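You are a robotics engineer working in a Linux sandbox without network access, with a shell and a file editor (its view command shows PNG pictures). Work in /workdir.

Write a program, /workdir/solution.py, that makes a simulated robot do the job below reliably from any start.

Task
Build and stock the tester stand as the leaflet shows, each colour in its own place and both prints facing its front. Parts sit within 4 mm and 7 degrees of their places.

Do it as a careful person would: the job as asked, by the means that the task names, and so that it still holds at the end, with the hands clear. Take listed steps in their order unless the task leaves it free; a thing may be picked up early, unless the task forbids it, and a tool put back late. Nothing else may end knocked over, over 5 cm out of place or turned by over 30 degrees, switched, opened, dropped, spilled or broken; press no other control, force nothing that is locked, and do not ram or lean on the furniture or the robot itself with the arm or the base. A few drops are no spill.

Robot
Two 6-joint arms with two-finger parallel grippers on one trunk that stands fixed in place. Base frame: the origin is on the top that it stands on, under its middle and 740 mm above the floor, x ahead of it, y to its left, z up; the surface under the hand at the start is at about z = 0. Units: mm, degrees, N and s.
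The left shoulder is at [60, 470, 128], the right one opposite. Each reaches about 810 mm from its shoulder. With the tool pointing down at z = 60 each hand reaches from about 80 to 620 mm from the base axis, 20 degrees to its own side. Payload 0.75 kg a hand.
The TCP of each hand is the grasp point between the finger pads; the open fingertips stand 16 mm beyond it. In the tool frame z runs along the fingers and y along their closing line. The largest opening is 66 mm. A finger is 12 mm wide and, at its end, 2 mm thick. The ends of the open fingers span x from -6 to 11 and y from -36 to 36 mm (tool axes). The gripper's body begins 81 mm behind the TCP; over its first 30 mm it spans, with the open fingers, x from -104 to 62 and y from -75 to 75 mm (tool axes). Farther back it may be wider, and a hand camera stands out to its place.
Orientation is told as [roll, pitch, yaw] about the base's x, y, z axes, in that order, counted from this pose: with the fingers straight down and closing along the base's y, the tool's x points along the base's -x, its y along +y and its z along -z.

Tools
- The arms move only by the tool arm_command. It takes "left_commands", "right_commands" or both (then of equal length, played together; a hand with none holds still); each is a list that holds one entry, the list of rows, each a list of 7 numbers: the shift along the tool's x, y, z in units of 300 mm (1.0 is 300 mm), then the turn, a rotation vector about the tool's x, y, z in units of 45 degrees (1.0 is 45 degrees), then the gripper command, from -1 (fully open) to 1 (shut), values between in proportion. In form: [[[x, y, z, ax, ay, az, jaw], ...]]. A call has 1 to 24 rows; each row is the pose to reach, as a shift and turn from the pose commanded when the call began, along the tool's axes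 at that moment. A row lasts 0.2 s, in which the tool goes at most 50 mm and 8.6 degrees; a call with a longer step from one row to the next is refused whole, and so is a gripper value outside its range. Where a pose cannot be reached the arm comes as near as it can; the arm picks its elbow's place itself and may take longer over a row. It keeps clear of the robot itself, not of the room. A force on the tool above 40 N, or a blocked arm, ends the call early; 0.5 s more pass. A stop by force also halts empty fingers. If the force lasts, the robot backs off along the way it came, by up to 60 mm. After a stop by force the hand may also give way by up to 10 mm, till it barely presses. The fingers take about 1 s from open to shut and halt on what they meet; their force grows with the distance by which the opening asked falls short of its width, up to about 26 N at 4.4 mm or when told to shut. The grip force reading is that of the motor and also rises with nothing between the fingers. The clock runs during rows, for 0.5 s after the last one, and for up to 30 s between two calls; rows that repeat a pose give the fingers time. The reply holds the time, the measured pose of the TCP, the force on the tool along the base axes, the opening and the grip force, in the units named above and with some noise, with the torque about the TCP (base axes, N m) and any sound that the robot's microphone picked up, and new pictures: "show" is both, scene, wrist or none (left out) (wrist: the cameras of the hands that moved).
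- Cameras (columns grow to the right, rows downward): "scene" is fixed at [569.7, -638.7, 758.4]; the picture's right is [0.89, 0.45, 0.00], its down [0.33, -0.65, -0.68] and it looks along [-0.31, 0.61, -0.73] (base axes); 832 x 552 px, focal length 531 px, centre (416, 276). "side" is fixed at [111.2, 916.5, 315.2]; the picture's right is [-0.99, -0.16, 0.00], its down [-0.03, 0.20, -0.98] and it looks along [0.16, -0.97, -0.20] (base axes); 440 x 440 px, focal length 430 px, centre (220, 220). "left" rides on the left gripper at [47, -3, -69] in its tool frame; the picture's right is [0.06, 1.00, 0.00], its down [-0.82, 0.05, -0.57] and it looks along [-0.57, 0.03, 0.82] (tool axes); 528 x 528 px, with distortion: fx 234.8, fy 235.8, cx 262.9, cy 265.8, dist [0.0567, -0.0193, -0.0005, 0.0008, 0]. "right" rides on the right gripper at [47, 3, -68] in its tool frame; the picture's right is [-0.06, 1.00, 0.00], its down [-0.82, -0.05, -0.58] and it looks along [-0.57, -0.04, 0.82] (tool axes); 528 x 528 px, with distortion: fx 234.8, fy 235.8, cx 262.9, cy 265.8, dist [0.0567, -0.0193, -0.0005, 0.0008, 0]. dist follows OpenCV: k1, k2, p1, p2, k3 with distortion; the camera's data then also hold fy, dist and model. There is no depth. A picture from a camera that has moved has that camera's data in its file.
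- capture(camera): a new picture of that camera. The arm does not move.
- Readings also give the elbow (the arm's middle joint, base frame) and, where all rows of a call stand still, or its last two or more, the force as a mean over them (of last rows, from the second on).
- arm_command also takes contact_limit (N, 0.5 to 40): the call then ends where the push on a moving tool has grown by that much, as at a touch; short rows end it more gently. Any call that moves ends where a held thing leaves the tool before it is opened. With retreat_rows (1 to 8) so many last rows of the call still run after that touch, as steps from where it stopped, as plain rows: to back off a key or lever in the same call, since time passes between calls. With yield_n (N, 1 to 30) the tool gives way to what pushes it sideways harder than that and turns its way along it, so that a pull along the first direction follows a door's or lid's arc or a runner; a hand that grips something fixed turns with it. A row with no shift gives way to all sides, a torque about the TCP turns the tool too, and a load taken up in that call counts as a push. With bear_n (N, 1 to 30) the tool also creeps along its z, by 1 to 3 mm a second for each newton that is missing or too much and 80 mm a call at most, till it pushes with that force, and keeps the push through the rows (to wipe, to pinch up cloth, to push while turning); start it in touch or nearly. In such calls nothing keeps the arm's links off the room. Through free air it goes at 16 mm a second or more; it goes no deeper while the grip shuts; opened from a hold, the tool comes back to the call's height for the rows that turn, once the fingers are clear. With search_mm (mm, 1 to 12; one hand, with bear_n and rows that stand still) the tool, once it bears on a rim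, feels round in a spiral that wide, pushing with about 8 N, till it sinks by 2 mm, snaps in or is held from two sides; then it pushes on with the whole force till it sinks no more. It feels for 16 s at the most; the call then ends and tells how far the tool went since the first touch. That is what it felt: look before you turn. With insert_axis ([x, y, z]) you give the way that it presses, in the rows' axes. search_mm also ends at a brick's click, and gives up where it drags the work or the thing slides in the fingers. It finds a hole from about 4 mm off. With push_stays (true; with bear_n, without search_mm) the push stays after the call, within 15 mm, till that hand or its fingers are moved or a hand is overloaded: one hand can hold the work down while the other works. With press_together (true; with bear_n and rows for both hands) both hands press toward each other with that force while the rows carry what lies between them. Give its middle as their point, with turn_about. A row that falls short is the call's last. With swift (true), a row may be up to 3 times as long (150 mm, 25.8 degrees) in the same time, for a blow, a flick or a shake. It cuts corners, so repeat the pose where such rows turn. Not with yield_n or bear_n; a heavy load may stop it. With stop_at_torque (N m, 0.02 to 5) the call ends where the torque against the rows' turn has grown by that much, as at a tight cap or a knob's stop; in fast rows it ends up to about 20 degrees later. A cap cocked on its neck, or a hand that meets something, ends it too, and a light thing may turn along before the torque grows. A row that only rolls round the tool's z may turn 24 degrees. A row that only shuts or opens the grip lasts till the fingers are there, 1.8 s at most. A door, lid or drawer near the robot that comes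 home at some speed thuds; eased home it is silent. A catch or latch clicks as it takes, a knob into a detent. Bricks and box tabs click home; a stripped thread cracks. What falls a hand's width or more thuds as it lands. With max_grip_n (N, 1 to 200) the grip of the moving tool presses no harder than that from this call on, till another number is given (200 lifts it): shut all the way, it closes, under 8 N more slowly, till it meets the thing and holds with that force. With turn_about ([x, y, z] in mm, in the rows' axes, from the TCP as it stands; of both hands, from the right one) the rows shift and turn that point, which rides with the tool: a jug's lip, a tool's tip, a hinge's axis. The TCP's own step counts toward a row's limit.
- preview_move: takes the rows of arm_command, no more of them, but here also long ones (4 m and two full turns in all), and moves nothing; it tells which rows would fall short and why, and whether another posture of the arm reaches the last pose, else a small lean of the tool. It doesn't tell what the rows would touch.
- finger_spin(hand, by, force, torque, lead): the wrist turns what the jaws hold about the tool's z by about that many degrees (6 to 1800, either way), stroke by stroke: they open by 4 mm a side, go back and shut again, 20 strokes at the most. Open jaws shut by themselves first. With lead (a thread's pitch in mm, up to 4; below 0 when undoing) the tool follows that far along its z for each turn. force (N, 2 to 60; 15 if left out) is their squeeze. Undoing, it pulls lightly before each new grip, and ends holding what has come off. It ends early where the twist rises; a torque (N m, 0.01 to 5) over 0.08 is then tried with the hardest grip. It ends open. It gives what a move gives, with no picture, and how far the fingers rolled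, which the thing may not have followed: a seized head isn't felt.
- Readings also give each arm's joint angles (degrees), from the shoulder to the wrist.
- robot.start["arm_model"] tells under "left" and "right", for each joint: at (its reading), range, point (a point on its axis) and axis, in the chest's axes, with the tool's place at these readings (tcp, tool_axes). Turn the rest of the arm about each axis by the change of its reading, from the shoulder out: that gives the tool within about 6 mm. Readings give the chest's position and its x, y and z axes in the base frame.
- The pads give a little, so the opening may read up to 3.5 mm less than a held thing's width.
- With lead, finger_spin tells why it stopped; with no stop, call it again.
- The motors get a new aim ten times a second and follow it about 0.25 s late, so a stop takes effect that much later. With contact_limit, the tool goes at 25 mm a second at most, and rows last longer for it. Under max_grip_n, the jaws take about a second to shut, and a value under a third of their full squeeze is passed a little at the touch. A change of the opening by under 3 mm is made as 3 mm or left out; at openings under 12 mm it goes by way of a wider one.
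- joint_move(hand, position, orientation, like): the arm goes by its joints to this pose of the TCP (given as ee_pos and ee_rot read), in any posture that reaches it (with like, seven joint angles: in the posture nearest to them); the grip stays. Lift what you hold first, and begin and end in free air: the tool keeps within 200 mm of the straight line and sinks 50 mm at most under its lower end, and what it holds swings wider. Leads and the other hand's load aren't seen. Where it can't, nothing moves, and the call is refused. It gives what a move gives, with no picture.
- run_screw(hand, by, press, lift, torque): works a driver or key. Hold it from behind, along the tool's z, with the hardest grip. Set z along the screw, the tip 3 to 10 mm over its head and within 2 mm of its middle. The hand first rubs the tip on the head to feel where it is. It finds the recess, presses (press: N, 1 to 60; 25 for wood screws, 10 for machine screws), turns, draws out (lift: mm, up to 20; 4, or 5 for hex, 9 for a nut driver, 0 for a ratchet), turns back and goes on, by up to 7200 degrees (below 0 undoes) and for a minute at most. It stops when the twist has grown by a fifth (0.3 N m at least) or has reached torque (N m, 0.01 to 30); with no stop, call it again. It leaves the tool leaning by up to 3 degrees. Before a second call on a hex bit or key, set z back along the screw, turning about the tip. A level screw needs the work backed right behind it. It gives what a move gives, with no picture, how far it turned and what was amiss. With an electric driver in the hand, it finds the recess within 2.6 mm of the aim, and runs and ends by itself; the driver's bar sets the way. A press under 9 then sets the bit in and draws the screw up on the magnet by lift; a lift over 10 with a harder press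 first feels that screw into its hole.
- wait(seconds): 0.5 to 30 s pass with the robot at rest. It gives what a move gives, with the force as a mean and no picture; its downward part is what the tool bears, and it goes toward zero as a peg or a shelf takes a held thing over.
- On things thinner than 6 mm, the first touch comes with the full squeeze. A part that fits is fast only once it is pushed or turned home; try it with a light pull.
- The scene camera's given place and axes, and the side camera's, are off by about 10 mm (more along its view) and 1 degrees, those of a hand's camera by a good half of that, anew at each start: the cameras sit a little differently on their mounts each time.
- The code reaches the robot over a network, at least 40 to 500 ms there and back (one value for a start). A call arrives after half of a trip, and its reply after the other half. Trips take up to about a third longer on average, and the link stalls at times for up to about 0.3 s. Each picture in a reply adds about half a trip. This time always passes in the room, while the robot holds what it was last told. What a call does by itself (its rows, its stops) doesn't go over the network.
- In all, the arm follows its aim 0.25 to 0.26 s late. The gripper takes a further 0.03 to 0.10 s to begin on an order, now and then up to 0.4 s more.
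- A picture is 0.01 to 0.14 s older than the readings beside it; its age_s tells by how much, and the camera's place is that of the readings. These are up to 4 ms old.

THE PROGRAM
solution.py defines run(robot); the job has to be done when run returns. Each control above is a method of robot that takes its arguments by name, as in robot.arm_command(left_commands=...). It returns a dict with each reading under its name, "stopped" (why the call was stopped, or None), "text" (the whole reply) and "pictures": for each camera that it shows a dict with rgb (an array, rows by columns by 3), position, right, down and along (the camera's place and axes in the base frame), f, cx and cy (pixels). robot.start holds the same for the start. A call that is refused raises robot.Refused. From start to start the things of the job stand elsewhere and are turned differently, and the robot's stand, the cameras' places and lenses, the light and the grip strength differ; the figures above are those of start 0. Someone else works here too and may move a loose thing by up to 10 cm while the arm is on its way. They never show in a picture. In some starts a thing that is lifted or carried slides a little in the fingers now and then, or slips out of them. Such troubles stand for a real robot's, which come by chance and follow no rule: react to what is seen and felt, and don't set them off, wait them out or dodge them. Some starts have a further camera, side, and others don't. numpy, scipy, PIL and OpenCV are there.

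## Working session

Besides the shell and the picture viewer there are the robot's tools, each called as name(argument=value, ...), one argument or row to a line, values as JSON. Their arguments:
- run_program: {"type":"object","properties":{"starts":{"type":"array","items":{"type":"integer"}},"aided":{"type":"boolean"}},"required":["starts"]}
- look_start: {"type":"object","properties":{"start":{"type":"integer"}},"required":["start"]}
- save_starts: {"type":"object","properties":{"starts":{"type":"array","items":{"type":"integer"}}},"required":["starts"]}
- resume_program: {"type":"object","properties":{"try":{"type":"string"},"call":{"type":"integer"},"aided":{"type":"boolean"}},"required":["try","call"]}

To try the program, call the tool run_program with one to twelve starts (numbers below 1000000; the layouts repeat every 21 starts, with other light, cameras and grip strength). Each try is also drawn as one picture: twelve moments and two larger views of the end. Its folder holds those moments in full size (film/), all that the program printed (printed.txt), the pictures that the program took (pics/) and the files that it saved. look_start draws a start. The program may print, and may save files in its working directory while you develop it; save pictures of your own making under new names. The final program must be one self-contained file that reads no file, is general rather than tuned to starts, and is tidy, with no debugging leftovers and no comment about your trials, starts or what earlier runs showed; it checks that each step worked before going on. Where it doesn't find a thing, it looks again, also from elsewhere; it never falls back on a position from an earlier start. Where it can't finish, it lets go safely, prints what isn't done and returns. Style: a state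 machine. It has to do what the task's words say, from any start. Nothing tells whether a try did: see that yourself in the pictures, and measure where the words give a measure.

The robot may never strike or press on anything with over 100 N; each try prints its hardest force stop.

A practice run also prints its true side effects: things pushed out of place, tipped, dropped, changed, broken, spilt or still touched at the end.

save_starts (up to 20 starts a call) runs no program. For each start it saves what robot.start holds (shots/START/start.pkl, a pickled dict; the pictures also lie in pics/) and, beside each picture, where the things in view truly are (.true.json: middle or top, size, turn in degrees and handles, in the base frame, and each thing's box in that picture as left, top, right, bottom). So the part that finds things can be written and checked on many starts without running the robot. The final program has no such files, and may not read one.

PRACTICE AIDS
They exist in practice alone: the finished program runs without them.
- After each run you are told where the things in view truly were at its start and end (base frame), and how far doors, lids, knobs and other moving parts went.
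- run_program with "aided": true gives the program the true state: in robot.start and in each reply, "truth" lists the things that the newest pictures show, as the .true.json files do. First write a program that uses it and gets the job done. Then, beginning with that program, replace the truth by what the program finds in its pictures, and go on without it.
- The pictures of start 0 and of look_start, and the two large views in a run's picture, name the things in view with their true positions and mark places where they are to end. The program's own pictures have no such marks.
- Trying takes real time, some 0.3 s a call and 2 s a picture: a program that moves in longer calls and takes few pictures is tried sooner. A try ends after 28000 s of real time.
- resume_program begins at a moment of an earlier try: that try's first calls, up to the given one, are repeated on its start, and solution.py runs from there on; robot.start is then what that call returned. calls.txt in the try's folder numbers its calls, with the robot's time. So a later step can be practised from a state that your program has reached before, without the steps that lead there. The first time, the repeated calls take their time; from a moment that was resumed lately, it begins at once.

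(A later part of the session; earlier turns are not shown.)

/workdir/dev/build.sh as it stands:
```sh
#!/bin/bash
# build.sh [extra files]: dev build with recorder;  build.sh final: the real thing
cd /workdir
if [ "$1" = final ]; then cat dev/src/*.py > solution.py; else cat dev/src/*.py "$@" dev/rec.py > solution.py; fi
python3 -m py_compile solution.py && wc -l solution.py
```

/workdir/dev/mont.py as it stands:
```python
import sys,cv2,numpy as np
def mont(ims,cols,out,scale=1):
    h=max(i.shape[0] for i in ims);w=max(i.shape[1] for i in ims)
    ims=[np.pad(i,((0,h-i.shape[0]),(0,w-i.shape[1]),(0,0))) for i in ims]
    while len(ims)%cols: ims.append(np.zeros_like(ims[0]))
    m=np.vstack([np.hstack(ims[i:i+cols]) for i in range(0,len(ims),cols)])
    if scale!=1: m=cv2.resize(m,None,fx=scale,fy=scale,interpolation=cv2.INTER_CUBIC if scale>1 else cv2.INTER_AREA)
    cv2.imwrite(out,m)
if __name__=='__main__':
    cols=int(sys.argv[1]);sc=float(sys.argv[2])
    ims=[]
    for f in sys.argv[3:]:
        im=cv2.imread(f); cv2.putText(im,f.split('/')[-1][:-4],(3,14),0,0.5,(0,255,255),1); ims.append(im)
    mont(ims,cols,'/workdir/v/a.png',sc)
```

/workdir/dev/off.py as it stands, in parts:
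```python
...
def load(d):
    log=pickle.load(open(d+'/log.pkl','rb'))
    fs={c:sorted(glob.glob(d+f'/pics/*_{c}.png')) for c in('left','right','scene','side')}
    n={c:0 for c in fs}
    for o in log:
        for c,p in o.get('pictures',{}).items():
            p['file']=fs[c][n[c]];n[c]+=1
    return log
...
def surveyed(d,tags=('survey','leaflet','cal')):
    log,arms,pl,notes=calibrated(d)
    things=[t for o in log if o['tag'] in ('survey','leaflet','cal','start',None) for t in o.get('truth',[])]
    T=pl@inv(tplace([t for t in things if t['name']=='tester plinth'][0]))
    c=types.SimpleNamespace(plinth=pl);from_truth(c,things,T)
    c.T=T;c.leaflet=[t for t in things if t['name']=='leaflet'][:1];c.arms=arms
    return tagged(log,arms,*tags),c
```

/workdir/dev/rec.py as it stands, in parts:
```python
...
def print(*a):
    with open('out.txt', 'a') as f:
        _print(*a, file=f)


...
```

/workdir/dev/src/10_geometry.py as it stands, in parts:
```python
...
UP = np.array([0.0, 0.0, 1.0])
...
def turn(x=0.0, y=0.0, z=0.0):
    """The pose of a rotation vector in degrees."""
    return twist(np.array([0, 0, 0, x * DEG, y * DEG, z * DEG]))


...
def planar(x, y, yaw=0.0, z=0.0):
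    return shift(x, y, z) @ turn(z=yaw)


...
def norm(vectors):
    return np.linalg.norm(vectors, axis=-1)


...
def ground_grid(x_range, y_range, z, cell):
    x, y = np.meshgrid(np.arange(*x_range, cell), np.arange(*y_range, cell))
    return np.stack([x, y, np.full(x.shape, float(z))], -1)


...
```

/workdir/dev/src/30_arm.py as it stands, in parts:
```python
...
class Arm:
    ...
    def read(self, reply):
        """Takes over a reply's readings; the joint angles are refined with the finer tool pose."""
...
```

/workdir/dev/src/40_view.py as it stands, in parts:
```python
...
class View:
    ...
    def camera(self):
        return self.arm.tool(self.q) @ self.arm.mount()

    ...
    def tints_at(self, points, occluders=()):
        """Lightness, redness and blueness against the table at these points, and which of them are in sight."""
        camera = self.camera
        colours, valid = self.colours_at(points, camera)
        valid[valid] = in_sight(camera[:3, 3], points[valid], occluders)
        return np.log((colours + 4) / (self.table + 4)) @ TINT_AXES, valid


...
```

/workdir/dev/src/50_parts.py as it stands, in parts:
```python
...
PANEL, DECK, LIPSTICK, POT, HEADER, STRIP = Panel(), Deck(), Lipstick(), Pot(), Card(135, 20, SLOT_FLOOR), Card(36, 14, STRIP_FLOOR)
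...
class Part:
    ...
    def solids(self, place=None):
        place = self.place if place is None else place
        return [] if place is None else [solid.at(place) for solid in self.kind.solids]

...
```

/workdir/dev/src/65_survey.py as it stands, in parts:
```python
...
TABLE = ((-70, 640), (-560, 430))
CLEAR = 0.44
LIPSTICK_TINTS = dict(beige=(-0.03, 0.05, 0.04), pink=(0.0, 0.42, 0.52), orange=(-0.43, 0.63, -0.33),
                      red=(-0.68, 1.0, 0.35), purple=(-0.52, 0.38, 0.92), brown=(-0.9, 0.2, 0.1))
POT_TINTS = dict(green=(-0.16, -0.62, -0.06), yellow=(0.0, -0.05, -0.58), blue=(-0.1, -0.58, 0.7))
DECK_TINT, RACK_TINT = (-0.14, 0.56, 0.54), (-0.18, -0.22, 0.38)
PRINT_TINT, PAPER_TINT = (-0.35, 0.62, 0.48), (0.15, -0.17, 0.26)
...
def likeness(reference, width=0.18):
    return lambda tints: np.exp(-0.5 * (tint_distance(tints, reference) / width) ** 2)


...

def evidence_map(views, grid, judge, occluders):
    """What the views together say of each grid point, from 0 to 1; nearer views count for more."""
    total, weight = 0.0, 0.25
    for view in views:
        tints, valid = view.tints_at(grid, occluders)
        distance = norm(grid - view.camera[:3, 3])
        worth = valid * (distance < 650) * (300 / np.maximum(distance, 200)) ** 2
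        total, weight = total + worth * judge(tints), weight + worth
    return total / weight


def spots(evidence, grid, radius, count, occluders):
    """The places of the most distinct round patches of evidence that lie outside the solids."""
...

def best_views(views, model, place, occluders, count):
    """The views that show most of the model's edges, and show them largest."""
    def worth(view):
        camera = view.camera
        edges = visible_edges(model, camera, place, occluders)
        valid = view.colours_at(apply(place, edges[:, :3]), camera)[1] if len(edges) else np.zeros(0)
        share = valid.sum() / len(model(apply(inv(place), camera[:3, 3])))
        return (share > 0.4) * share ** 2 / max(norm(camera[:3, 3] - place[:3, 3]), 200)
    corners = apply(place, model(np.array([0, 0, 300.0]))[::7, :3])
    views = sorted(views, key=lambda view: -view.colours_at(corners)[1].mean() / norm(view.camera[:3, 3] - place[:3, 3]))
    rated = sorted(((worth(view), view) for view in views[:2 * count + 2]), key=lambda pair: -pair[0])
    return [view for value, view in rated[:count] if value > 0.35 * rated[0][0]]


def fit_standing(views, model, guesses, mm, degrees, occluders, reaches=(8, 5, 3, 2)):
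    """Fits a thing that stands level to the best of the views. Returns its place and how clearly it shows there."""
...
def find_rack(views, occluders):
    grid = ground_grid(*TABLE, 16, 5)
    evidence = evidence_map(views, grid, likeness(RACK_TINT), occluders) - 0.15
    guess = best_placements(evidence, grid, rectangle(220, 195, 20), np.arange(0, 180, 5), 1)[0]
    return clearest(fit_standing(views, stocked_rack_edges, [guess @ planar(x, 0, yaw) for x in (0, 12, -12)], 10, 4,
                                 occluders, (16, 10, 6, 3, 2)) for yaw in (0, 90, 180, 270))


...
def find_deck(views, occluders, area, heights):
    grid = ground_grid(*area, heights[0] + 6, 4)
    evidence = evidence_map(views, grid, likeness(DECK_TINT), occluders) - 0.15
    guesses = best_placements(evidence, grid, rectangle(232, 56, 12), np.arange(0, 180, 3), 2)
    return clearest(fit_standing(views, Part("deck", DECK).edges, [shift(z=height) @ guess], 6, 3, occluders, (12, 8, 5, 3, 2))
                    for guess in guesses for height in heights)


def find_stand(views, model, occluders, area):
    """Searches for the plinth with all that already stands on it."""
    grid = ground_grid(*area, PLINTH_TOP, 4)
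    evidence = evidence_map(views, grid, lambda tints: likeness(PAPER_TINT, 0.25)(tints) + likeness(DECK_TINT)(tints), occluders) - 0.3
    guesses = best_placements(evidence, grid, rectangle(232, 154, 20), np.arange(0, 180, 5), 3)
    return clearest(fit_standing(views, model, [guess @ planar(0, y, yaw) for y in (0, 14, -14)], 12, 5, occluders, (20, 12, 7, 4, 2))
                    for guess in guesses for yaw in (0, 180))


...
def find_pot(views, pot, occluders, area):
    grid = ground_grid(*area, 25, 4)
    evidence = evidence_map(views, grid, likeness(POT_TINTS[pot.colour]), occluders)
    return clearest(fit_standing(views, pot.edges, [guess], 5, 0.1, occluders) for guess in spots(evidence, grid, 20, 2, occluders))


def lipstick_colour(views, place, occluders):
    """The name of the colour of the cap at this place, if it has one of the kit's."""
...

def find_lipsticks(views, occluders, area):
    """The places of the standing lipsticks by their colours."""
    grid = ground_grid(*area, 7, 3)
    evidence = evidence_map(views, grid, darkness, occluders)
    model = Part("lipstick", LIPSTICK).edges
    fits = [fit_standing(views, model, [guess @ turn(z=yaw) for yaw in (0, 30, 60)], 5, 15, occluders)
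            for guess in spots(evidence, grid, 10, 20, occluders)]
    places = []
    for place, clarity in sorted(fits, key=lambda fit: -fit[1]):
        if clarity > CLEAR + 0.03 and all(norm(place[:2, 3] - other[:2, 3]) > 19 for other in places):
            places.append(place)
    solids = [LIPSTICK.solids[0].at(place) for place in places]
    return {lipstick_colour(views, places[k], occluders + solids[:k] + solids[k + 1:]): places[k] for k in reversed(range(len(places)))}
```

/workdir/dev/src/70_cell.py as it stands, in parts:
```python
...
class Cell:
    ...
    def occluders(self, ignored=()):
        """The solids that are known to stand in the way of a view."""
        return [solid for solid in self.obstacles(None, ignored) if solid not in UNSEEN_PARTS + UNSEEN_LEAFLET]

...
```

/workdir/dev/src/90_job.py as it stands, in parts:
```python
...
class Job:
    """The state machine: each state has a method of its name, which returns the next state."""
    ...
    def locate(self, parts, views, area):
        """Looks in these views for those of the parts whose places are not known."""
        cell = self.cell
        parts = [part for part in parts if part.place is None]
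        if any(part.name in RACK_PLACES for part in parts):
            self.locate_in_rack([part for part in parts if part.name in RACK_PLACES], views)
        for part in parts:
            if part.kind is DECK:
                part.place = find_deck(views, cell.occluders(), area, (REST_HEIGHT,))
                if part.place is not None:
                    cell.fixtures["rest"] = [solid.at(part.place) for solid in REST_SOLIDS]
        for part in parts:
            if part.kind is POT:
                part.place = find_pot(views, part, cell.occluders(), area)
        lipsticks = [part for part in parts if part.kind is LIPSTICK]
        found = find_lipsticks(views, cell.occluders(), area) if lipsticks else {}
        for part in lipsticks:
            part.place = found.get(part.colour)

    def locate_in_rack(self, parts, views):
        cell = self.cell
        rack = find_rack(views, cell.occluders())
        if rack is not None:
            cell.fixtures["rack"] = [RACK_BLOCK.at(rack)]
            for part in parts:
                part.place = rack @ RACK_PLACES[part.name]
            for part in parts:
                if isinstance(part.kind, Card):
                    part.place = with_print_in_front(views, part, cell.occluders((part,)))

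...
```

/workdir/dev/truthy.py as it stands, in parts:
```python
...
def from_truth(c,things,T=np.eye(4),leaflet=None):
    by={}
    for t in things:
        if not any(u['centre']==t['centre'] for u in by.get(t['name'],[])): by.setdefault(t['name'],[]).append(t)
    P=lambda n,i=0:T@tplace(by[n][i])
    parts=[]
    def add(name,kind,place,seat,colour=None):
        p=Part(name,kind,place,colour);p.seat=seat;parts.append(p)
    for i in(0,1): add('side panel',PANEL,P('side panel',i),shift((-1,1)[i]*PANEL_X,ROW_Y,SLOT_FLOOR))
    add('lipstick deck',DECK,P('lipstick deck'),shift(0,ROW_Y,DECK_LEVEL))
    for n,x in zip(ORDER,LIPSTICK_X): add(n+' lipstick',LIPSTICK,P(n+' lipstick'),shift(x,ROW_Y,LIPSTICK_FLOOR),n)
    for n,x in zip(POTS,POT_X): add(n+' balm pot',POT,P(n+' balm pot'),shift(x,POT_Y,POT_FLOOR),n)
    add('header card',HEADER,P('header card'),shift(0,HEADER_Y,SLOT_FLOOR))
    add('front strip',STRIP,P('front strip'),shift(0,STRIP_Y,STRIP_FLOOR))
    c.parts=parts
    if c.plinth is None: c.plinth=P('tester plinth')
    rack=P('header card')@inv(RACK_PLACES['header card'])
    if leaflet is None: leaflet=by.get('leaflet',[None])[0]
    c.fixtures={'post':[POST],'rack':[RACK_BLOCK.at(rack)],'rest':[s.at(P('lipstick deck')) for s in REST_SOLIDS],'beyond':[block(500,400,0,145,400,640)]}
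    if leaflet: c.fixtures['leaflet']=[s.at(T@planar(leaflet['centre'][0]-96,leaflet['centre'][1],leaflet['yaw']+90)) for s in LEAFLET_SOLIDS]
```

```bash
        if self.transfer.socket is None:
            correct_grip(arm.look(), arm, False)
            arm.glide(shift(z=8) @ self.goal @ arm.grip)
            arm.glide(shift(z=-3) @ self.goal @ arm.grip, 3, is_free=False)
            return State.RELEASE
        left = sink(arm, self.goal, self.mouth)
        if left > (2.2 if self.insertions < 3 else 0) and left > min(8, part.kind.depth - 3.5):
            raise Setback("the %s has stopped %.0f mm above its seat" % (part.name, left))
        return State.RELEASE

    def release(self):
        part, arm = self.part, self.transfer.arm
        arm.relax()
        part.place = self.goal if self.transfer.socket is not None else levelled(arm.held_place())
        arm.held = None
        arm.set_opening(part.kind.width + 2 * part.kind.slack, 6)
        arm.glide(arm.tool() @ shift(z=-STAND_OFF), is_free=False)
        return State.CHOOSE if self.transfer.socket is None else State.VERIFY

    def verify(self):
        """Checks in a picture that the part sits in its socket."""
        cell, part, socket = self.cell, self.part, self.transfer.socket
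        view = self.transfer.arm.look()
        plinth = cell.track_plinth(view)
        plinth = cell.plinth if plinth is None else plinth
        match = find_seated(view, part, plinth @ socket, cell.occluders((part,))[:0] + [s for p in cell.parts if p is not part for s in p.solids()])
        miss = untwist(inv(plinth @ socket) @ match.place)
        if match.clarity < CLEAR - 0.1:
            self.lose_track()
            raise Setback("the %s is not to be seen in its seat" % part.name)
        if norm(miss[:2]) > 4 or miss[2] > 4 or norm(miss[3:5]) > 6 * DEG:
            part.place = match.place
            raise Setback("the %s does not sit right" % part.name)
        part.socket = socket @ planar(miss[0], miss[1], miss[5] / DEG)
        part.place = cell.plinth @ part.socket
        return State.CHOOSE

    # ------------------------------------------------------------ setbacks and the end

    def recover(self):
        """Gets the hand clear, and goes on from where things really are."""
        part = self.part
        if self.transfer is None:
            return State.CHOOSE
        arm = self.transfer.arm
        if arm.holds():
            arm.relax()
            top = self.goal[2, 3] + part.kind.depth + 20 if self.goal is not None else 0
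            arm.glide(shift(z=np.clip(top - arm.held_place()[2, 3], 5, 80)) @ arm.tool(), is_free=False)
            return State.CARRY
        if arm.held is not None:
            part.place, arm.held = arm.held_place(), None
            self.lose_track()
        arm.set_opening(part.kind.width + 2 * part.kind.slack)
        backed = arm.tool() @ shift(z=-STAND_OFF)
        arm.glide(backed if arm.reaches(backed) else shift(z=30) @ arm.tool(), is_free=False)
        return State.CHOOSE

    def inspect(self):
        return State.FINISH

    def finish(self):
        """Sets down what is still held, takes the hands away and tells what is not done."""
        cell = self.cell
        for arm in cell.arms:
            try:
                cell.park(arm)
            except (Setback, self.robot.Refused) as setback:
                print("finish: %s" % setback)
        undone = [part.name for part in cell.parts if not part.is_seated]
        print("Not done: " + (", ".join(undone) or "all of it") + "." if undone or not cell.parts else "The tester stand is built and stocked.")
        return State.END


def run(robot):
    Job(robot).run()
E
python3 - <<'E'
def sub(f,a,b):
    s=open(f).read(); assert a in s,(f,a); open(f,'w').write(s.replace(a,b,1))
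f='/workdir/dev/src/50_parts.py'
sub(f,'REST_SOLIDS = [','REST_HEIGHT = 14.0\nREST_SOLIDS = [')
sub(f,'def group_edges(','''def kit(lipstick_colours, pot_colours):
    """The parts in the order of the leaflet's steps."""
    return [Part("first side panel", PANEL, seat=shift(-PANEL_X, ROW_Y, SLOT_FLOOR)),
            Part("second side panel", PANEL, seat=shift(PANEL_X, ROW_Y, SLOT_FLOOR)),
            Part("lipstick deck", DECK, seat=shift(0, ROW_Y, DECK_LEVEL)),
            *(Part(colour + " lipstick", LIPSTICK, colour=colour, seat=shift(x, ROW_Y, LIPSTICK_FLOOR))
              for colour, x in zip(lipstick_colours, LIPSTICK_X)),
            *(Part(colour + " balm pot", POT, colour=colour, seat=shift(x, POT_Y, POT_FLOOR)) for colour, x in zip(pot_colours, POT_X)),
            Part("header card", HEADER, seat=shift(0, HEADER_Y, SLOT_FLOOR)),
            Part("front strip", STRIP, seat=shift(0, STRIP_Y, STRIP_FLOOR))]


def group_edges(''')
f='/workdir/dev/src/70_cell.py'
sub(f,'''"""Learns where each hand truly is by looking at the plinth from many postures."""''','''"""Learns where each hand truly is by looking at the plinth from many postures. Returns the views."""''')
sub(f,'''from the %s hand" % arm.name)
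''','''from the %s hand" % arm.name)
        return [sighting[0] for sighting in sightings]
''')
E
cat > dev/spy.py <<'E'


# ---- dev only: logging by wrapping
def tw(T): return untwist(T)/np.repeat([1,DEG],3)
def _wrap_state(name):
    f=getattr(Job,name)
    def g(self):
        TAG['tag']=name+(' '+self.part.name if self.part else '');TAG['job']=self;n=len(LOG);t0=time.process_time()
        try: r=f(self)
        finally:
            if time.process_time()-t0>8: print('  cpu',name,round(time.process_time()-t0))
        c=self.cell
        if name=='calibrate': note('cal',cals=[a.calibration for a in c.arms],mounts=[a.rough_mount for a in c.arms],plinth=c.plinth)
        if name in('survey','search'): note('map',places={p.name:p.place for p in c.parts},plinth=c.plinth);print(name,'call',len(LOG),[(p.name[:3],*p.place[:2,3].round().astype(int).tolist()) for p in (c.parts if name=='survey' else [self.part]) if p.place is not None])
        if name=='choose' and self.transfer:
            t=self.transfer;print('==',self.part.name,t.arm.name,'cost',round(t.cost,1),'tilt',round(np.arctan2(-t.grip[2,0],-t.grip[2,2])/DEG),apply(t.grip,PINCH).round(),'seat' if t.socket is not None and norm(t.socket[:3,3]-self.part.seat[:3,3])<5 else 'RELAY','call',len(LOG))
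        if name=='grasp': print(' grasp gap',self.transfer.arm.gap,tw(inv(self.transfer.grip@shift(*PINCH))@self.transfer.arm.grip@shift(*PINCH))[[0,2,4]])
        if name=='align' and r is State.INSERT:
            a=self.transfer.arm;print(' hover',len(LOG)-n,'calls',tw(inv(self.mouth)@a.held_place()),'mouth',tw(inv(self.goal)@self.mouth)[:2])
        return r
    setattr(Job,name,g)
for _s in State:
    if _s is not State.END: _wrap_state(_s.name.lower())
_sp=Job.sight_part
def sp(self,*a):
    b=self.part.place;TAG['m']=None
    try: return _sp(self,*a)
    finally:
        m=TAG['m']
        if m is not None:
            note('pre',name=self.part.name,guess=b,fit=m.place,grip=self.transfer.grip,arm=self.transfer.arm.name,clarity=m.clarity)
            print(' pre',tw(inv(b)@m.place)[[0,1,2,5]],'%.2f'%m.clarity,m.count)
Job.sight_part=sp
_me=match_edges
def match_edges(*a,**k):
    m=_me(*a,**k);TAG['m']=m;return m
_fh=find_in_hand
def find_in_hand(view,arm,slides,pivots=(0,)):
    m=_fh(view,arm,slides,pivots);print(' hand',tw(arm.grip@m.place),'%.2f'%m.clarity,m.count,'gap',arm.gap)
    note('over',name=arm.held.name,grip=arm.grip,fit=m.place,arm=arm.name,clarity=m.clarity);return m
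_tp=Cell.track_plinth
def tp(self,view):
    b=self.plinth;r=_tp(self,view);m=TAG['m'];print(' plinth',tw(inv(b)@m.place),'%.2f'%m.clarity,m.count)
    note('plinth',guess=b,fit=m.place,arm=view.arm.name,clarity=m.clarity,count=m.count);return r
Cell.track_plinth=tp
_fs=find_seated
def find_seated(view,part,place,occ):
    m=_fs(view,part,place,occ);print(' seated',tw(inv(place)@m.place),'%.2f'%m.clarity,m.count)
    note('seated',name=part.name,guess=place,fit=m.place,arm=view.arm.name,clarity=m.clarity,count=m.count);return m
_sink=sink
def sink(arm,goal,mouth):
    out=[];pl=arm.play
    def play(*a,**k):
        try: pl(*a,**k)
        finally: e=tw(inv(goal)@arm.held_place());out.append('%.1f(%.1f,%.1f)'%(e[2],e[0],e[1]))
    arm.play=play
    try: return _sink(arm,goal,mouth)
    finally: del arm.play;print(' sink',*out);note('sink',name=arm.held.name,arm=arm.name,goal=goal,mouth=mouth,grip=arm.grip,n=len(out))
E
dev/build.sh dev/spy.py
cat > dev/t_det.py <<'E'
exec(open('/workdir/dev/off.py').read())
for d in sorted(glob.glob(sys.argv[1])):
    if d.endswith('011_start4'): continue
    V,c=surveyed(d);t0=time.time()
    job=Job(types.SimpleNamespace(start=load(d)[0]));cell=job.cell;cell.plinth=c.plinth;cell.fixtures['leaflet']=c.fixtures['leaflet'];cell.parts=kit(ORDER,POTS)
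    job.locate(cell.parts,V,TABLE);out=[]
    for p in cell.parts:
        qs=[q for q in c.parts if q.kind is p.kind and q.colour==p.colour]
        if p.place is None: out.append(p.name+' MISSING');continue
        q=min(qs,key=lambda q:norm(q.place[:2,3]-p.place[:2,3]));sym=360/len(p.kind.symmetries)
        out.append('%.1f/%.0f'%(norm(q.place[:2,3]-p.place[:2,3]),0 if p.kind is POT else (yaw_of(inv(q.place)@p.place)+sym/2)%sym-sym/2))
    print(d,*out,'%.0fs'%(time.time()-t0),flush=True)
E
(python3 dev/t_det.py 'runs/011_start1*' & python3 dev/t_det.py 'runs/011_start[058]'; wait)
```

```text
2084 solution.py
runs/011_start0 1.0/-0 1.4/-0 2.3/-0 0.9/0 0.6/0 orange lipstick MISSING 1.5/-1 purple lipstick MISSING 1.6/0 2.6/0 2.2/0 1.0/0 1.2/-0 1.1/-0 29s
runs/011_start1 1.3/-0 1.6/-0 2.1/-1 0.5/0 0.7/0 0.6/-0 1.7/-1 0.9/-0 1.4/0 1.4/0 0.5/0 1.5/0 1.2/-0 1.3/-0 32s
runs/011_start11 0.8/-0 0.9/-0 1.2/0 1.2/1 1.4/-0 orange lipstick MISSING red lipstick MISSING 1.2/-1 1.2/-1 1.3/0 1.1/0 1.4/0 0.4/-0 0.6/-0 27s
runs/011_start5 0.5/-0 0.6/-0 1.3/-0 0.7/1 0.9/1 0.8/-0 0.5/1 0.5/0 0.8/-1 0.8/0 1.1/0 1.2/0 0.6/-0 0.6/-0 29s
runs/011_start8 0.6/-0 0.9/-0 0.8/-0 0.9/1 0.9/1 0.4/-1 1.4/-0 0.8/0 0.3/1 1.7/0 1.7/0 0.4/0 1.2/-0 0.9/-0 26s
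runs/011_start14 1.8/-1 2.5/-1 2.4/-0 2.0/-1 pink lipstick MISSING 1.1/-0 1.6/0 1.5/-1 4.7/-0 1.7/0 3.4/0 3.5/0 2.0/-1 1.9/-1 28s
runs/011_start15 1.7/-0 2.3/-0 2.5/-1 0.9/1 2.6/-1 2.2/-1 2.1/-2 1.6/-1 2.0/-2 1.2/0 2.8/0 0.9/0 2.6/-0 2.2/-0 28s
```

```bash
cd /workdir && cat > dev/t_x.py <<'E'
exec(open('/workdir/dev/off.py').read())
ims=[]
for d in sys.argv[1:]:
    V,c=surveyed(d)
    job=Job(types.SimpleNamespace(start=load(d)[0]));cell=job.cell;cell.plinth=c.plinth;cell.fixtures.update(c.fixtures);cell.parts=[p for p in c.parts if p.kind is not LIPSTICK]
    occ=cell.occluders();grid=ground_grid(*TABLE,7,3);ev=evidence_map(V,grid,darkness,occ);S=spots(ev,grid,10,40,occ)
    im=cv2.cvtColor((255*np.clip(ev,0,1)).astype('u1'),cv2.COLOR_GRAY2BGR);im=cv2.resize(im,None,fx=2,fy=2)
    for i,s in enumerate(S): cv2.putText(im,str(i),tuple(((s[:2,3]-grid[0,0,:2])/1.5+6).astype(int).tolist()),0,.35,(0,255,255))
    for p in c.parts:
        if p.kind is LIPSTICK:
            cv2.circle(im,tuple(((p.place[:2,3]-grid[0,0,:2])/1.5).astype(int).tolist()),12,(0,0,255))
            i=np.argmin([norm(s[:2,3]-p.place[:2,3]) for s in S]);pl,cl=fit_standing(V,p.edges,[S[i]@turn(z=y) for y in (0,30,60)],5,15,occ)
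            print(d[-7:],p.colour,'rank',i,'off %.1f'%norm(S[i][:2,3]-p.place[:2,3]),'fit %.1f %.2f'%(norm(pl[:2,3]-p.place[:2,3]),cl),lipstick_colour(V,pl,occ))
    ims.append(im)
mont(ims,3,'v/a.png')
E
python3 dev/t_x.py runs/011_start0 runs/011_start11 runs/011_start14
```

```text
Traceback (most recent call last):
  File "/workdir/dev/t_x.py", line 6, in <module>
    occ=cell.occluders();grid=ground_grid(*TABLE,7,3);ev=evidence_map(V,grid,darkness,occ);S=spots(ev,grid,10,40,occ)
                                                         ~~~~~~~~~~~~^^^^^^^^^^^^^^^^^^^^^
  File "<string>", line 1162, in evidence_map
  File "<string>", line 510, in tints_at
  File "<string>", line 149, in in_sight
AttributeError: 'list' object has no attribute 'place'
```

View /workdir/v/a.png

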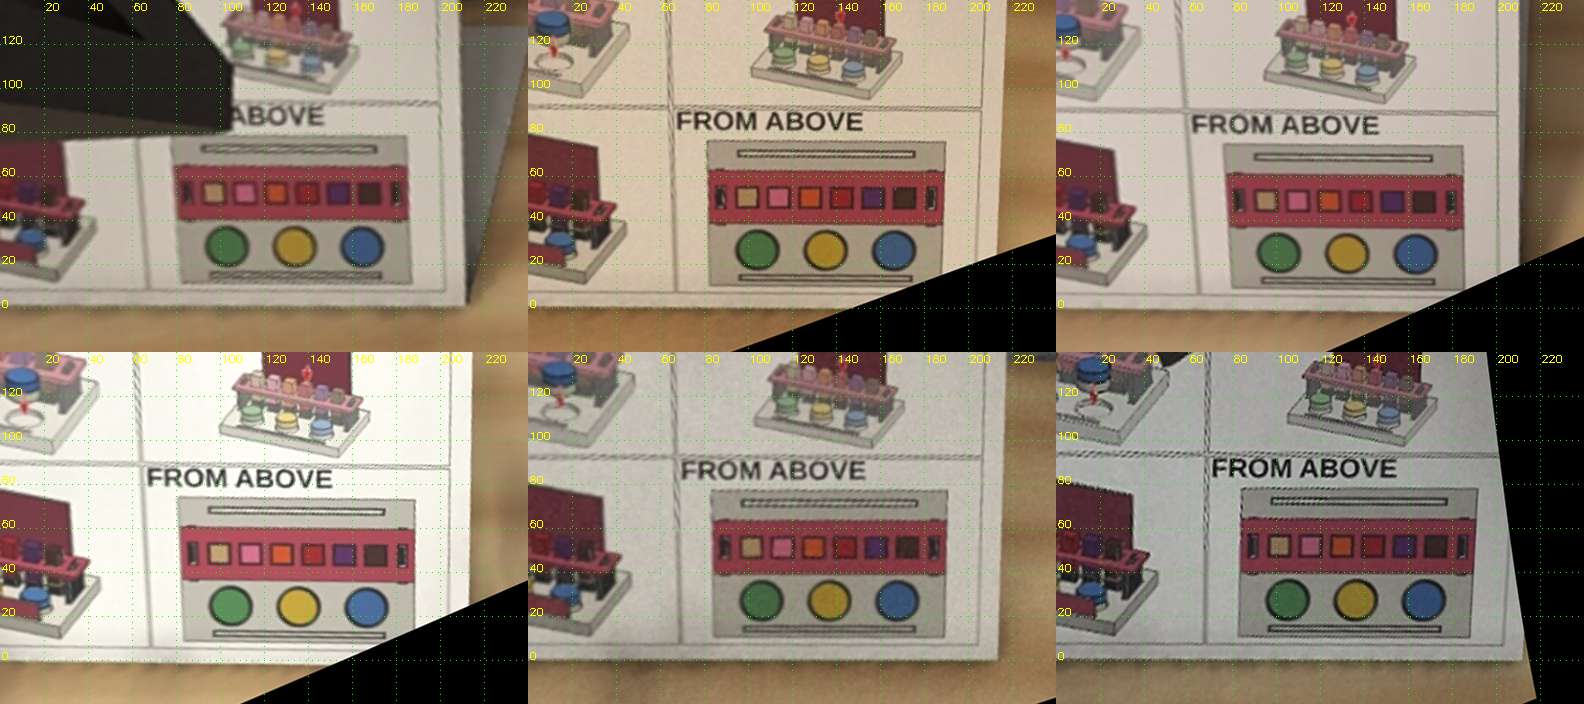

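```bash
cd /workdir && sed -i "s/c.fixtures={'post':\[POST\],/c.fixtures={/" dev/truthy.py && python3 dev/t_x.py runs/011_start0 runs/011_start11 runs/011_start14
```

```text
_start0 beige rank 13 off 6.7 fit 0.9 0.55 beige
_start0 pink rank 1 off 7.6 fit 0.6 0.70 pink
_start0 orange rank 1 off 55.7 fit 49.4 0.70 pink
_start0 red rank 2 off 8.1 fit 1.5 0.62 red
_start0 purple rank 20 off 5.3 fit 0.8 0.68 purple
_start0 brown rank 0 off 1.5 fit 1.6 0.68 brown
start11 beige rank 0 off 7.9 fit 1.2 0.70 beige
start11 pink rank 3 off 9.8 fit 1.4 0.68 pink
start11 orange rank 36 off 5.3 fit 0.5 0.68 orange
start11 red rank 8 off 8.2 fit 2.1 0.39 red
start11 purple rank 5 off 5.1 fit 1.2 0.65 purple
start11 brown rank 1 off 2.8 fit 1.2 0.67 brown
start14 beige rank 1 off 9.1 fit 2.0 0.70 beige
start14 pink rank 6 off 47.0 fit 50.4 0.26 beige
start14 orange rank 14 off 5.7 fit 1.1 0.66 orange
start14 red rank 2 off 6.2 fit 1.6 0.74 red
start14 purple rank 3 off 6.0 fit 1.5 0.71 purple
start14 brown rank 0 off 4.4 fit 4.7 0.71 brown
```

View /workdir/v/a.png

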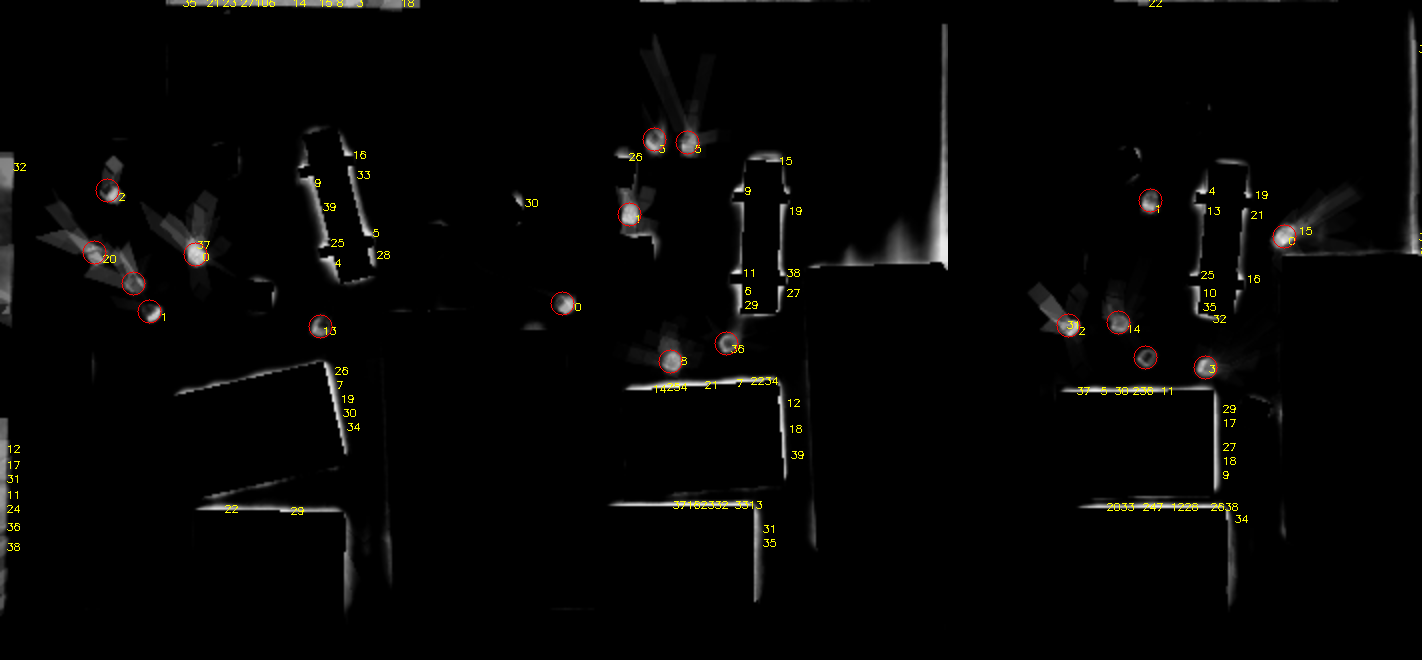

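```bash
cd /workdir && cat > dev/ed.py <<'E'
def sub(f,a,b):
    f='/workdir/dev/src/'+f if '/' not in f else f
    s=open(f).read(); assert a in s,(f,a); open(f,'w').write(s.replace(a,b,1))
def cut(f,a,b,new):
    f='/workdir/dev/src/'+f if '/' not in f else f
    s=open(f).read(); i=s.index(a); j=s.index(b,i) if b else len(s); open(f,'w').write(s[:i]+new+s[j:])
E
python3 - <<'E'
exec(open('dev/ed.py').read())
f='65_survey.py'
cut(f,'def evidence_map','def best_views','''def evidence_maps(views, grid, judges, occluders):
    """For each judge, what the views together say of each grid point, from 0 to 1; nearer views count for more."""
    totals, weights = np.zeros((len(judges),) + grid.shape[:2]), np.full(grid.shape[:2], 0.25)
    for view in views:
        distance = norm(grid - view.camera[:3, 3])
        near = distance < 600
        if near.any():
            tints, valid = view.tints_at(grid[near], occluders)
            near[near] = valid
            worth = (300 / np.maximum(distance[near], 200)) ** 2
            totals[:, near] += worth * np.array([judge(tints[valid]) for judge in judges])
            weights[near] += worth
    return totals / weights


def spots(evidence, grid, radius, count, occluders):
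    """The places of the most distinct round patches of evidence that lie clear of the solids."""
    cell = grid[0, 1, 0] - grid[0, 0, 0]
    smooth = cv2.GaussianBlur(evidence, (0, 0), 0.5 * radius / cell)
    ring = np.round(2 * radius / cell * np.array([(np.cos(a), np.sin(a)) for a in np.arange(12) * np.pi / 6])).astype(int)
    scores = smooth - np.sort([np.roll(smooth, step, (0, 1)) for step in ring], 0)[-4:].mean(0)
    for solid in occluders:
        scores[solid.distance(grid) < radius] = 0
    found = []
    while len(found) < count and scores.max() > 0.02:
        point = grid[np.unravel_index(scores.argmax(), scores.shape)]
        found.append(planar(*point[:2]))
        scores[norm(grid - point) < 2 * radius] = 0
    return found


''')
sub(f,'evidence_map(views, grid, likeness(RACK_TINT), occluders) - 0.15','evidence_maps(views, grid, [likeness(RACK_TINT)], occluders)[0] - 0.15')
sub(f,'evidence_map(views, grid, likeness(DECK_TINT), occluders) - 0.15','evidence_maps(views, grid, [likeness(DECK_TINT)], occluders)[0] - 0.15')
sub(f,'evidence_map(views, grid, lambda tints: likeness(PAPER_TINT, 0.25)(tints) + likeness(DECK_TINT)(tints), occluders) - 0.3','evidence_maps(views, grid, [likeness(PAPER_TINT, 0.25), likeness(DECK_TINT)], occluders).sum(0) - 0.3')
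sub(f,'evidence_map(views, grid, likeness(POT_TINTS[pot.colour]), occluders)','evidence_maps(views, grid, [likeness(POT_TINTS[pot.colour])], occluders)[0]')
cut(f,'def find_lipsticks',None,'''def find_lipstick(views, lipstick, occluders, area):
    """Looks for a dark foot under a cap of the right colour."""
    grid = ground_grid(*area, 7, 3)
    foot = evidence_maps(views, grid, [darkness], occluders)[0]
    cap = evidence_maps(views, grid + 55 * UP, [likeness(LIPSTICK_TINTS[lipstick.colour], 0.25)], occluders)[0]
    evidence = np.sqrt(cv2.GaussianBlur(foot, (0, 0), 2) * cap)
    for guess in spots(evidence, grid, 11, 8, occluders):
        place, clarity = fit_standing(views, lipstick.edges, [guess @ turn(z=yaw) for yaw in (0, 30, 60)], 5, 15, occluders)
        if clarity > CLEAR + 0.03 and lipstick_colour(views, place, occluders) == lipstick.colour:
            return place
    return None
''')
f='90_job.py'
cut(f,'''        for part in parts:
            if part.kind is POT:''','    def locate_in_rack','''        # The beige lipstick looks much like the table, so it is looked for when the others no longer mislead.
        for part in sorted(parts, key=lambda part: (part.kind is LIPSTICK, part.colour == "beige")):
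            if part.kind in (POT, LIPSTICK):
                part.place = (find_pot if part.kind is POT else find_lipstick)(views, part, cell.occluders(), area)

''')
E
(python3 dev/t_det.py 'runs/011_start1*' & python3 dev/t_det.py 'runs/011_start[058]'; wait)
```

```text
runs/011_start0 1.0/-0 1.4/-0 2.3/-0 0.9/-0 0.6/0 1.2/-1 1.5/0 0.8/-0 1.6/0 2.6/0 2.2/0 1.0/0 1.2/-0 1.1/-0 60s
runs/011_start1 1.3/-0 1.6/-0 2.1/-1 0.6/0 0.7/0 0.6/-0 1.7/-1 0.9/-0 0.7/1 1.4/0 0.5/0 1.2/0 1.2/-0 1.3/-0 64s
runs/011_start5 0.5/-0 0.6/-0 1.3/-0 0.2/0 0.9/1 0.8/-0 0.5/1 0.5/0 0.9/-1 0.8/0 1.2/0 1.2/0 0.6/-0 0.6/-0 53s
runs/011_start11 0.8/-0 0.9/-0 1.2/0 1.1/1 1.4/-0 0.5/0 0.3/-1 1.3/1 1.2/-0 1.3/0 1.1/0 1.4/0 0.4/-0 0.6/-0 55s
runs/011_start8 0.6/-0 0.9/-0 0.8/-0 1.0/0 0.9/1 0.4/-1 1.4/-1 0.8/0 0.3/1 1.7/0 1.7/0 0.4/0 1.2/-0 0.9/-0 57s
runs/011_start14 1.8/-1 2.5/-1 2.4/-0 2.0/-1 0.6/-1 1.1/-1 1.5/0 1.5/-1 4.7/-0 1.7/0 3.4/0 3.5/0 2.0/-1 1.9/-1 61s
runs/011_start15 1.7/-0 2.3/-0 2.5/-1 1.0/1 2.6/-1 2.2/-1 2.1/-1 1.6/-1 2.0/-2 1.2/0 2.8/0 0.9/0 2.6/-0 2.2/-0 42s
```

```bash
cd /workdir && dev/build.sh dev/spy.py
```

```text
2085 solution.py
```

run_program(
  starts=[2,3,6],
  aided=true,
)

```text
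start 2: the program ran to its end; ended at 873 s after 426 calls; force stops 0; side effects: none; picture: runs/018_start2/film.png
truly, at the start (base frame, mm): tester plinth middle [329.0, 58.0, 11.0], turned -94.0 degrees; side panel middle [266.0, 340.0, 38.0], turned -90.0 degrees; side panel middle [266.0, 260.0, 38.0], turned -90.0 degrees; header card middle [431.0, 300.0, 72.0], turned -90.0 degrees; front strip middle [356.0, 300.0, 22.0], turned -90.0 degrees; lipstick deck middle [438.0, -210.0, 17.0], turned -91.0 degrees; beige lipstick middle [442.0, 26.0, 37.0], turned -160.0 degrees; pink lipstick middle [143.0, 142.0, 37.0], turned 25.0 degrees; orange lipstick middle [215.0, 165.0, 37.0], turned 22.0 degrees; red lipstick middle [477.0, 148.0, 37.0], turned 103.0 degrees; purple lipstick middle [286.0, -135.0, 37.0], turned 88.0 degrees; brown lipstick middle [159.0, 40.0, 37.0], turned -118.0 degrees; green balm pot middle [304.0, -327.0, 14.0], turned -167.0 degrees; yellow balm pot middle [515.0, -366.0, 14.0], turned 15.0 degrees; blue balm pot middle [292.0, -396.0, 14.0], turned -65.0 degrees; wooden rest middle [438.0, -210.0, 7.0], turned -91.0 degrees
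truly, at the end (base frame, mm): tester plinth middle [331.0, 54.0, 11.0], turned -94.0 degrees; side panel middle [357.0, 157.0, 40.0], turned -94.0 degrees; side panel middle [341.0, -51.0, 40.0], turned 86.0 degrees; header card middle [431.0, 300.0, 72.0], turned -90.0 degrees; front strip middle [356.0, 300.0, 22.0], turned -90.0 degrees; lipstick deck middle [349.0, 52.0, 65.0], turned -94.0 degrees; beige lipstick middle [355.0, 130.0, 54.0], turned -4.0 degrees; pink lipstick middle [353.0, 99.0, 54.0], turned -94.0 degrees; orange lipstick middle [350.0, 68.0, 54.0], turned 86.0 degrees; red lipstick middle [349.0, 36.0, 54.0], turned 86.0 degrees; purple lipstick middle [286.0, -135.0, 37.0], turned 88.0 degrees; brown lipstick middle [159.0, 40.0, 37.0], turned -118.0 degrees; green balm pot middle [304.0, -327.0, 14.0], turned -167.0 degrees; yellow balm pot middle [515.0, -366.0, 14.0], turned 15.0 degrees; blue balm pot middle [292.0, -396.0, 14.0], turned -65.0 degrees; round overcap middle [256.0, 577.0, 15.0], turned -90.0 degrees
calls 427 pictures 101 cpu 112 t 872.9

start 3: the program ran to its end; ended at 1046 s after 485 calls; force stops 0; side effects: none; picture: runs/018_start3/film.png
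truly, at the start (base frame, mm): tester plinth middle [360.0, -1.0, 11.0], turned -19.0 degrees; side panel middle [266.0, 290.0, 38.0], turned -90.0 degrees; side panel middle [266.0, 210.0, 38.0], turned -90.0 degrees; header card middle [431.0, 250.0, 72.0], turned -90.0 degrees; front strip middle [356.0, 250.0, 22.0], turned -90.0 degrees; lipstick deck middle [454.0, -267.0, 17.0], turned -85.0 degrees; beige lipstick middle [345.0, -189.0, 37.0], turned -158.0 degrees; pink lipstick middle [298.0, -274.0, 37.0], turned -11.0 degrees; orange lipstick middle [238.0, -468.0, 37.0], turned -129.0 degrees; red lipstick middle [174.0, 37.0, 37.0], turned -169.0 degrees; purple lipstick middle [294.0, -156.0, 37.0], turned 98.0 degrees; brown lipstick middle [119.0, -155.0, 37.0], turned -173.0 degrees; green balm pot middle [550.0, -425.0, 14.0], turned -110.0 degrees; yellow balm pot middle [288.0, -220.0, 14.0], turned 116.0 degrees; blue balm pot middle [241.0, -317.0, 14.0], turned -65.0 degrees; wooden rest middle [454.0, -267.0, 7.0], turned -85.0 degrees
truly, at the end (base frame, mm): tester plinth middle [363.0, -2.0, 11.0], turned -19.0 degrees; side panel middle [270.0, 49.0, 40.0], turned -19.0 degrees; side panel middle [467.0, -20.0, 40.0], turned -19.0 degrees; header card middle [383.0, 59.0, 74.0], turned -19.0 degrees; front strip middle [341.0, -67.0, 30.0], turned -19.0 degrees; lipstick deck middle [369.0, 14.0, 65.0], turned -19.0 degrees; beige lipstick middle [296.0, 40.0, 54.0], turned -109.0 degrees; pink lipstick middle [325.0, 29.0, 54.0], turned -19.0 degrees; orange lipstick middle [354.0, 19.0, 54.0], turned -19.0 degrees; red lipstick middle [383.0, 9.0, 54.0], turned -109.0 degrees; purple lipstick middle [413.0, -1.0, 54.0], turned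 162.0 degrees; brown lipstick middle [442.0, -12.0, 54.0], turned -109.0 degrees; green balm pot middle [286.0, -15.0, 30.0], turned -55.0 degrees; yellow balm pot middle [350.0, -38.0, 30.0], turned 141.0 degrees; blue balm pot middle [415.0, -60.0, 30.0], turned 50.0 degrees; round overcap middle [256.0, 527.0, 15.0], turned -90.0 degrees
calls 486 pictures 125 cpu 111 t 1046.1

start 6: the program ran to its end; ended at 1006 s after 458 calls; force stops 0; side effects: none; picture: runs/018_start6/film.png
truly, at the start (base frame, mm): tester plinth middle [308.0, -66.0, 11.0], turned -86.0 degrees; side panel middle [266.0, 240.0, 38.0], turned -90.0 degrees; side panel middle [266.0, 160.0, 38.0], turned -90.0 degrees; header card middle [431.0, 200.0, 72.0], turned -90.0 degrees; front strip middle [356.0, 200.0, 22.0], turned -90.0 degrees; lipstick deck middle [450.0, -330.0, 17.0], turned -86.0 degrees; beige lipstick middle [452.0, 7.0, 37.0], turned 70.0 degrees; pink lipstick middle [261.0, -401.0, 37.0], turned -177.0 degrees; orange lipstick middle [201.0, -409.0, 37.0], turned -147.0 degrees; red lipstick middle [373.0, -216.0, 37.0], turned 22.0 degrees; purple lipstick middle [100.0, -216.0, 37.0], turned -4.0 degrees; brown lipstick middle [150.0, -21.0, 37.0], turned 15.0 degrees; green balm pot middle [470.0, -75.0, 14.0], turned 171.0 degrees; yellow balm pot middle [173.0, -181.0, 14.0], turned 28.0 degrees; blue balm pot middle [258.0, -260.0, 14.0], turned 130.0 degrees; wooden rest middle [450.0, -330.0, 7.0], turned -86.0 degrees
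truly, at the end (base frame, mm): tester plinth middle [308.0, -66.0, 11.0], turned -86.0 degrees; side panel middle [319.0, 39.0, 40.0], turned -86.0 degrees; side panel middle [333.0, -168.0, 40.0], turned 94.0 degrees; header card middle [372.0, -61.0, 74.0], turned -86.0 degrees; front strip middle [240.0, -70.0, 30.0], turned -86.0 degrees; lipstick deck middle [327.0, -64.0, 65.0], turned 94.0 degrees; beige lipstick middle [322.0, 13.0, 54.0], turned 94.0 degrees; pink lipstick middle [324.0, -17.0, 54.0], turned 4.0 degrees; orange lipstick middle [326.0, -49.0, 54.0], turned 4.0 degrees; red lipstick middle [328.0, -79.0, 54.0], turned 94.0 degrees; purple lipstick middle [330.0, -110.0, 54.0], turned -86.0 degrees; brown lipstick middle [332.0, -142.0, 54.0], turned 4.0 degrees; green balm pot middle [265.0, 0.0, 30.0], turned 100.0 degrees; yellow balm pot middle [270.0, -69.0, 30.0], turned 44.0 degrees; blue balm pot middle [275.0, -137.0, 30.0], turned -105.0 degrees; gold pump middle [265.0, 560.0, 51.0], turned -90.0 degrees
calls 459 pictures 130 cpu 119 t 1005.9
```

```bash
cd /workdir; tail -n 42 runs/018_start2/out.txt | cut -c1-220; echo; grep -hv "^ \|^==" runs/018_start[36]/out.txt | cut -c1-200
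```

```text
 pre [ 0.52 -0.06  0.27 -0.58] 0.69 67
 pre [ 0.21  0.37 -1.06  0.11] 0.56 52
 pre [-0.57 -0.26 -0.1  -0.66] 0.53 54
 grasp gap 17.7 [ 0.96 -0.6   0.36]
carry: no free way for the left arm
 hand [ 0.15 -1.31 -5.65  0.36 -0.14 -0.05] 0.59 86 gap 17.7
 plinth [ 0.04  0.13 -0.01  1.01  0.03 -0.07] 0.79 319
 plinth [ 0.07 -0.04  0.13  1.05  0.01  0.05] 0.79 293
 hover 7 calls [ 1.48 -0.91 58.37 -0.65 -0.54 -0.  ] mouth [1.19 0.2 ]
 sink 48.2(2.1,-0.3) 40.4(1.4,0.9) 28.4(0.8,1.4) 17.2(0.0,1.7) 9.8(0.5,1.1) 2.8(1.0,0.1) 0.5(1.3,-0.3)
 plinth [-0.09 -0.32  0.15  1.37  0.15 -0.16] 0.78 311
 seated [ 0.81 -0.01  6.71 -1.23  0.85  0.65] 0.73 54
verify: the red lipstick does not sit right
== red lipstick left cost 0.2 tilt 0 [ 0.  0. 59.] seat call 360
 pre [ 0.06  0.1   0.06 -0.41] 0.69 54
 pre [-0.06  0.49 -0.64  0.04] 0.60 54
 pre [-0.52 -0.51 -0.22 -0.47] 0.57 54
 grasp gap 17.7 [0.51 1.19 0.12]
carry: no free way for the left arm
 hand [ 0.65 -1.09 -6.7   0.98 -0.45  0.08] 0.65 86 gap 17.7
 plinth [0.2  0.36 0.11 0.95 0.08 0.05] 0.79 319
 plinth [-0.2   0.04 -0.13  0.89  0.09  0.04] 0.81 297
 hover 9 calls [ 1.31 -0.52 57.74 -0.7  -0.47  0.04] mouth [1.13 0.16]
 sink 46.5(1.6,0.9) 35.8(2.2,0.5) 25.2(1.4,0.9) 14.2(0.4,1.2) 7.0(1.3,0.0) 0.5(1.3,-0.8)
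 plinth [ 0.15 -0.13  0.04  0.8   0.03 -0.15] 0.78 279
 seated [ 0.32 -0.06  6.5  -1.45  1.06  0.77] 0.70 65
verify: the red lipstick does not sit right
== red lipstick left cost 0.2 tilt 0 [ 0.  0. 59.] seat call 392
 pre [0.56 0.21 0.14 0.98] 0.61 54
 pre [ 0.05  0.55 -1.08 -0.08] 0.64 52
 pre [-0.44  0.65 -1.48 -0.31] 0.53 52
 grasp gap 17.7 [-0.31 -1.05 -0.07]
carry: no free way for the left arm
 hand [-0.31 -1.63 -3.47 -0.68  0.09  0.04] 0.65 92 gap 17.7
 plinth [0.01 0.13 0.1  1.14 0.08 0.05] 0.79 315
 plinth [-0.18 -0.07  0.17  1.17  0.09 -0.03] 0.81 291
 hover 5 calls [ 1.12 -0.45 57.47 -0.75 -0.4   0.03] mouth [1.01 0.23]
 sink 48.1(2.2,0.3) 43.7(2.6,-0.2) 36.2(2.3,0.0) 29.9(2.0,0.2) 22.4(1.7,0.2) 15.6(1.8,-0.4) 8.8(1.4,0.2) 3.3(1.3,-0.1) 3.0(2.2,-0.5) 3.1(2.1,-0.6) 3.2(2.3,-0.7) 3.1(2.9,-1.8) 3.2(4.0,-3.2)
 plinth [ 1.6   1.27  0.06  0.58 -0.02  0.18] 0.77 288
 seated [ 0.45  0.04  9.48 -1.22  0.67  0.34] 0.70 70
verify: the red lipstick does not sit right
Not done: red lipstick, purple lipstick, brown lipstick, green balm pot, yellow balm pot, blue balm pot, header card, front strip.

survey call 70 [('fir', 267, 209), ('sec', 267, 289), ('lip', 454, -267), ('bei', 345, -189), ('pin', 298, -274), ('ora', 239, -468), ('red', 174, 37), ('pur', 295, -156), ('bro', 119, -155), ('gre', 
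verify: the pink lipstick does not sit right
carry: no free way for the left arm
The tester stand is built and stocked.
survey call 71 [('fir', 271, 163), ('sec', 270, 243), ('lip', 456, -327), ('bei', 458, 11), ('pin', 267, -398), ('ora', 208, -407), ('red', 379, -213), ('pur', 106, -213), ('bro', 155, -19), ('gre', 4
approach: the yellow balm pot is not where it was
search call 374 [('yel', 98, -200)]
The tester stand is built and stocked.
```

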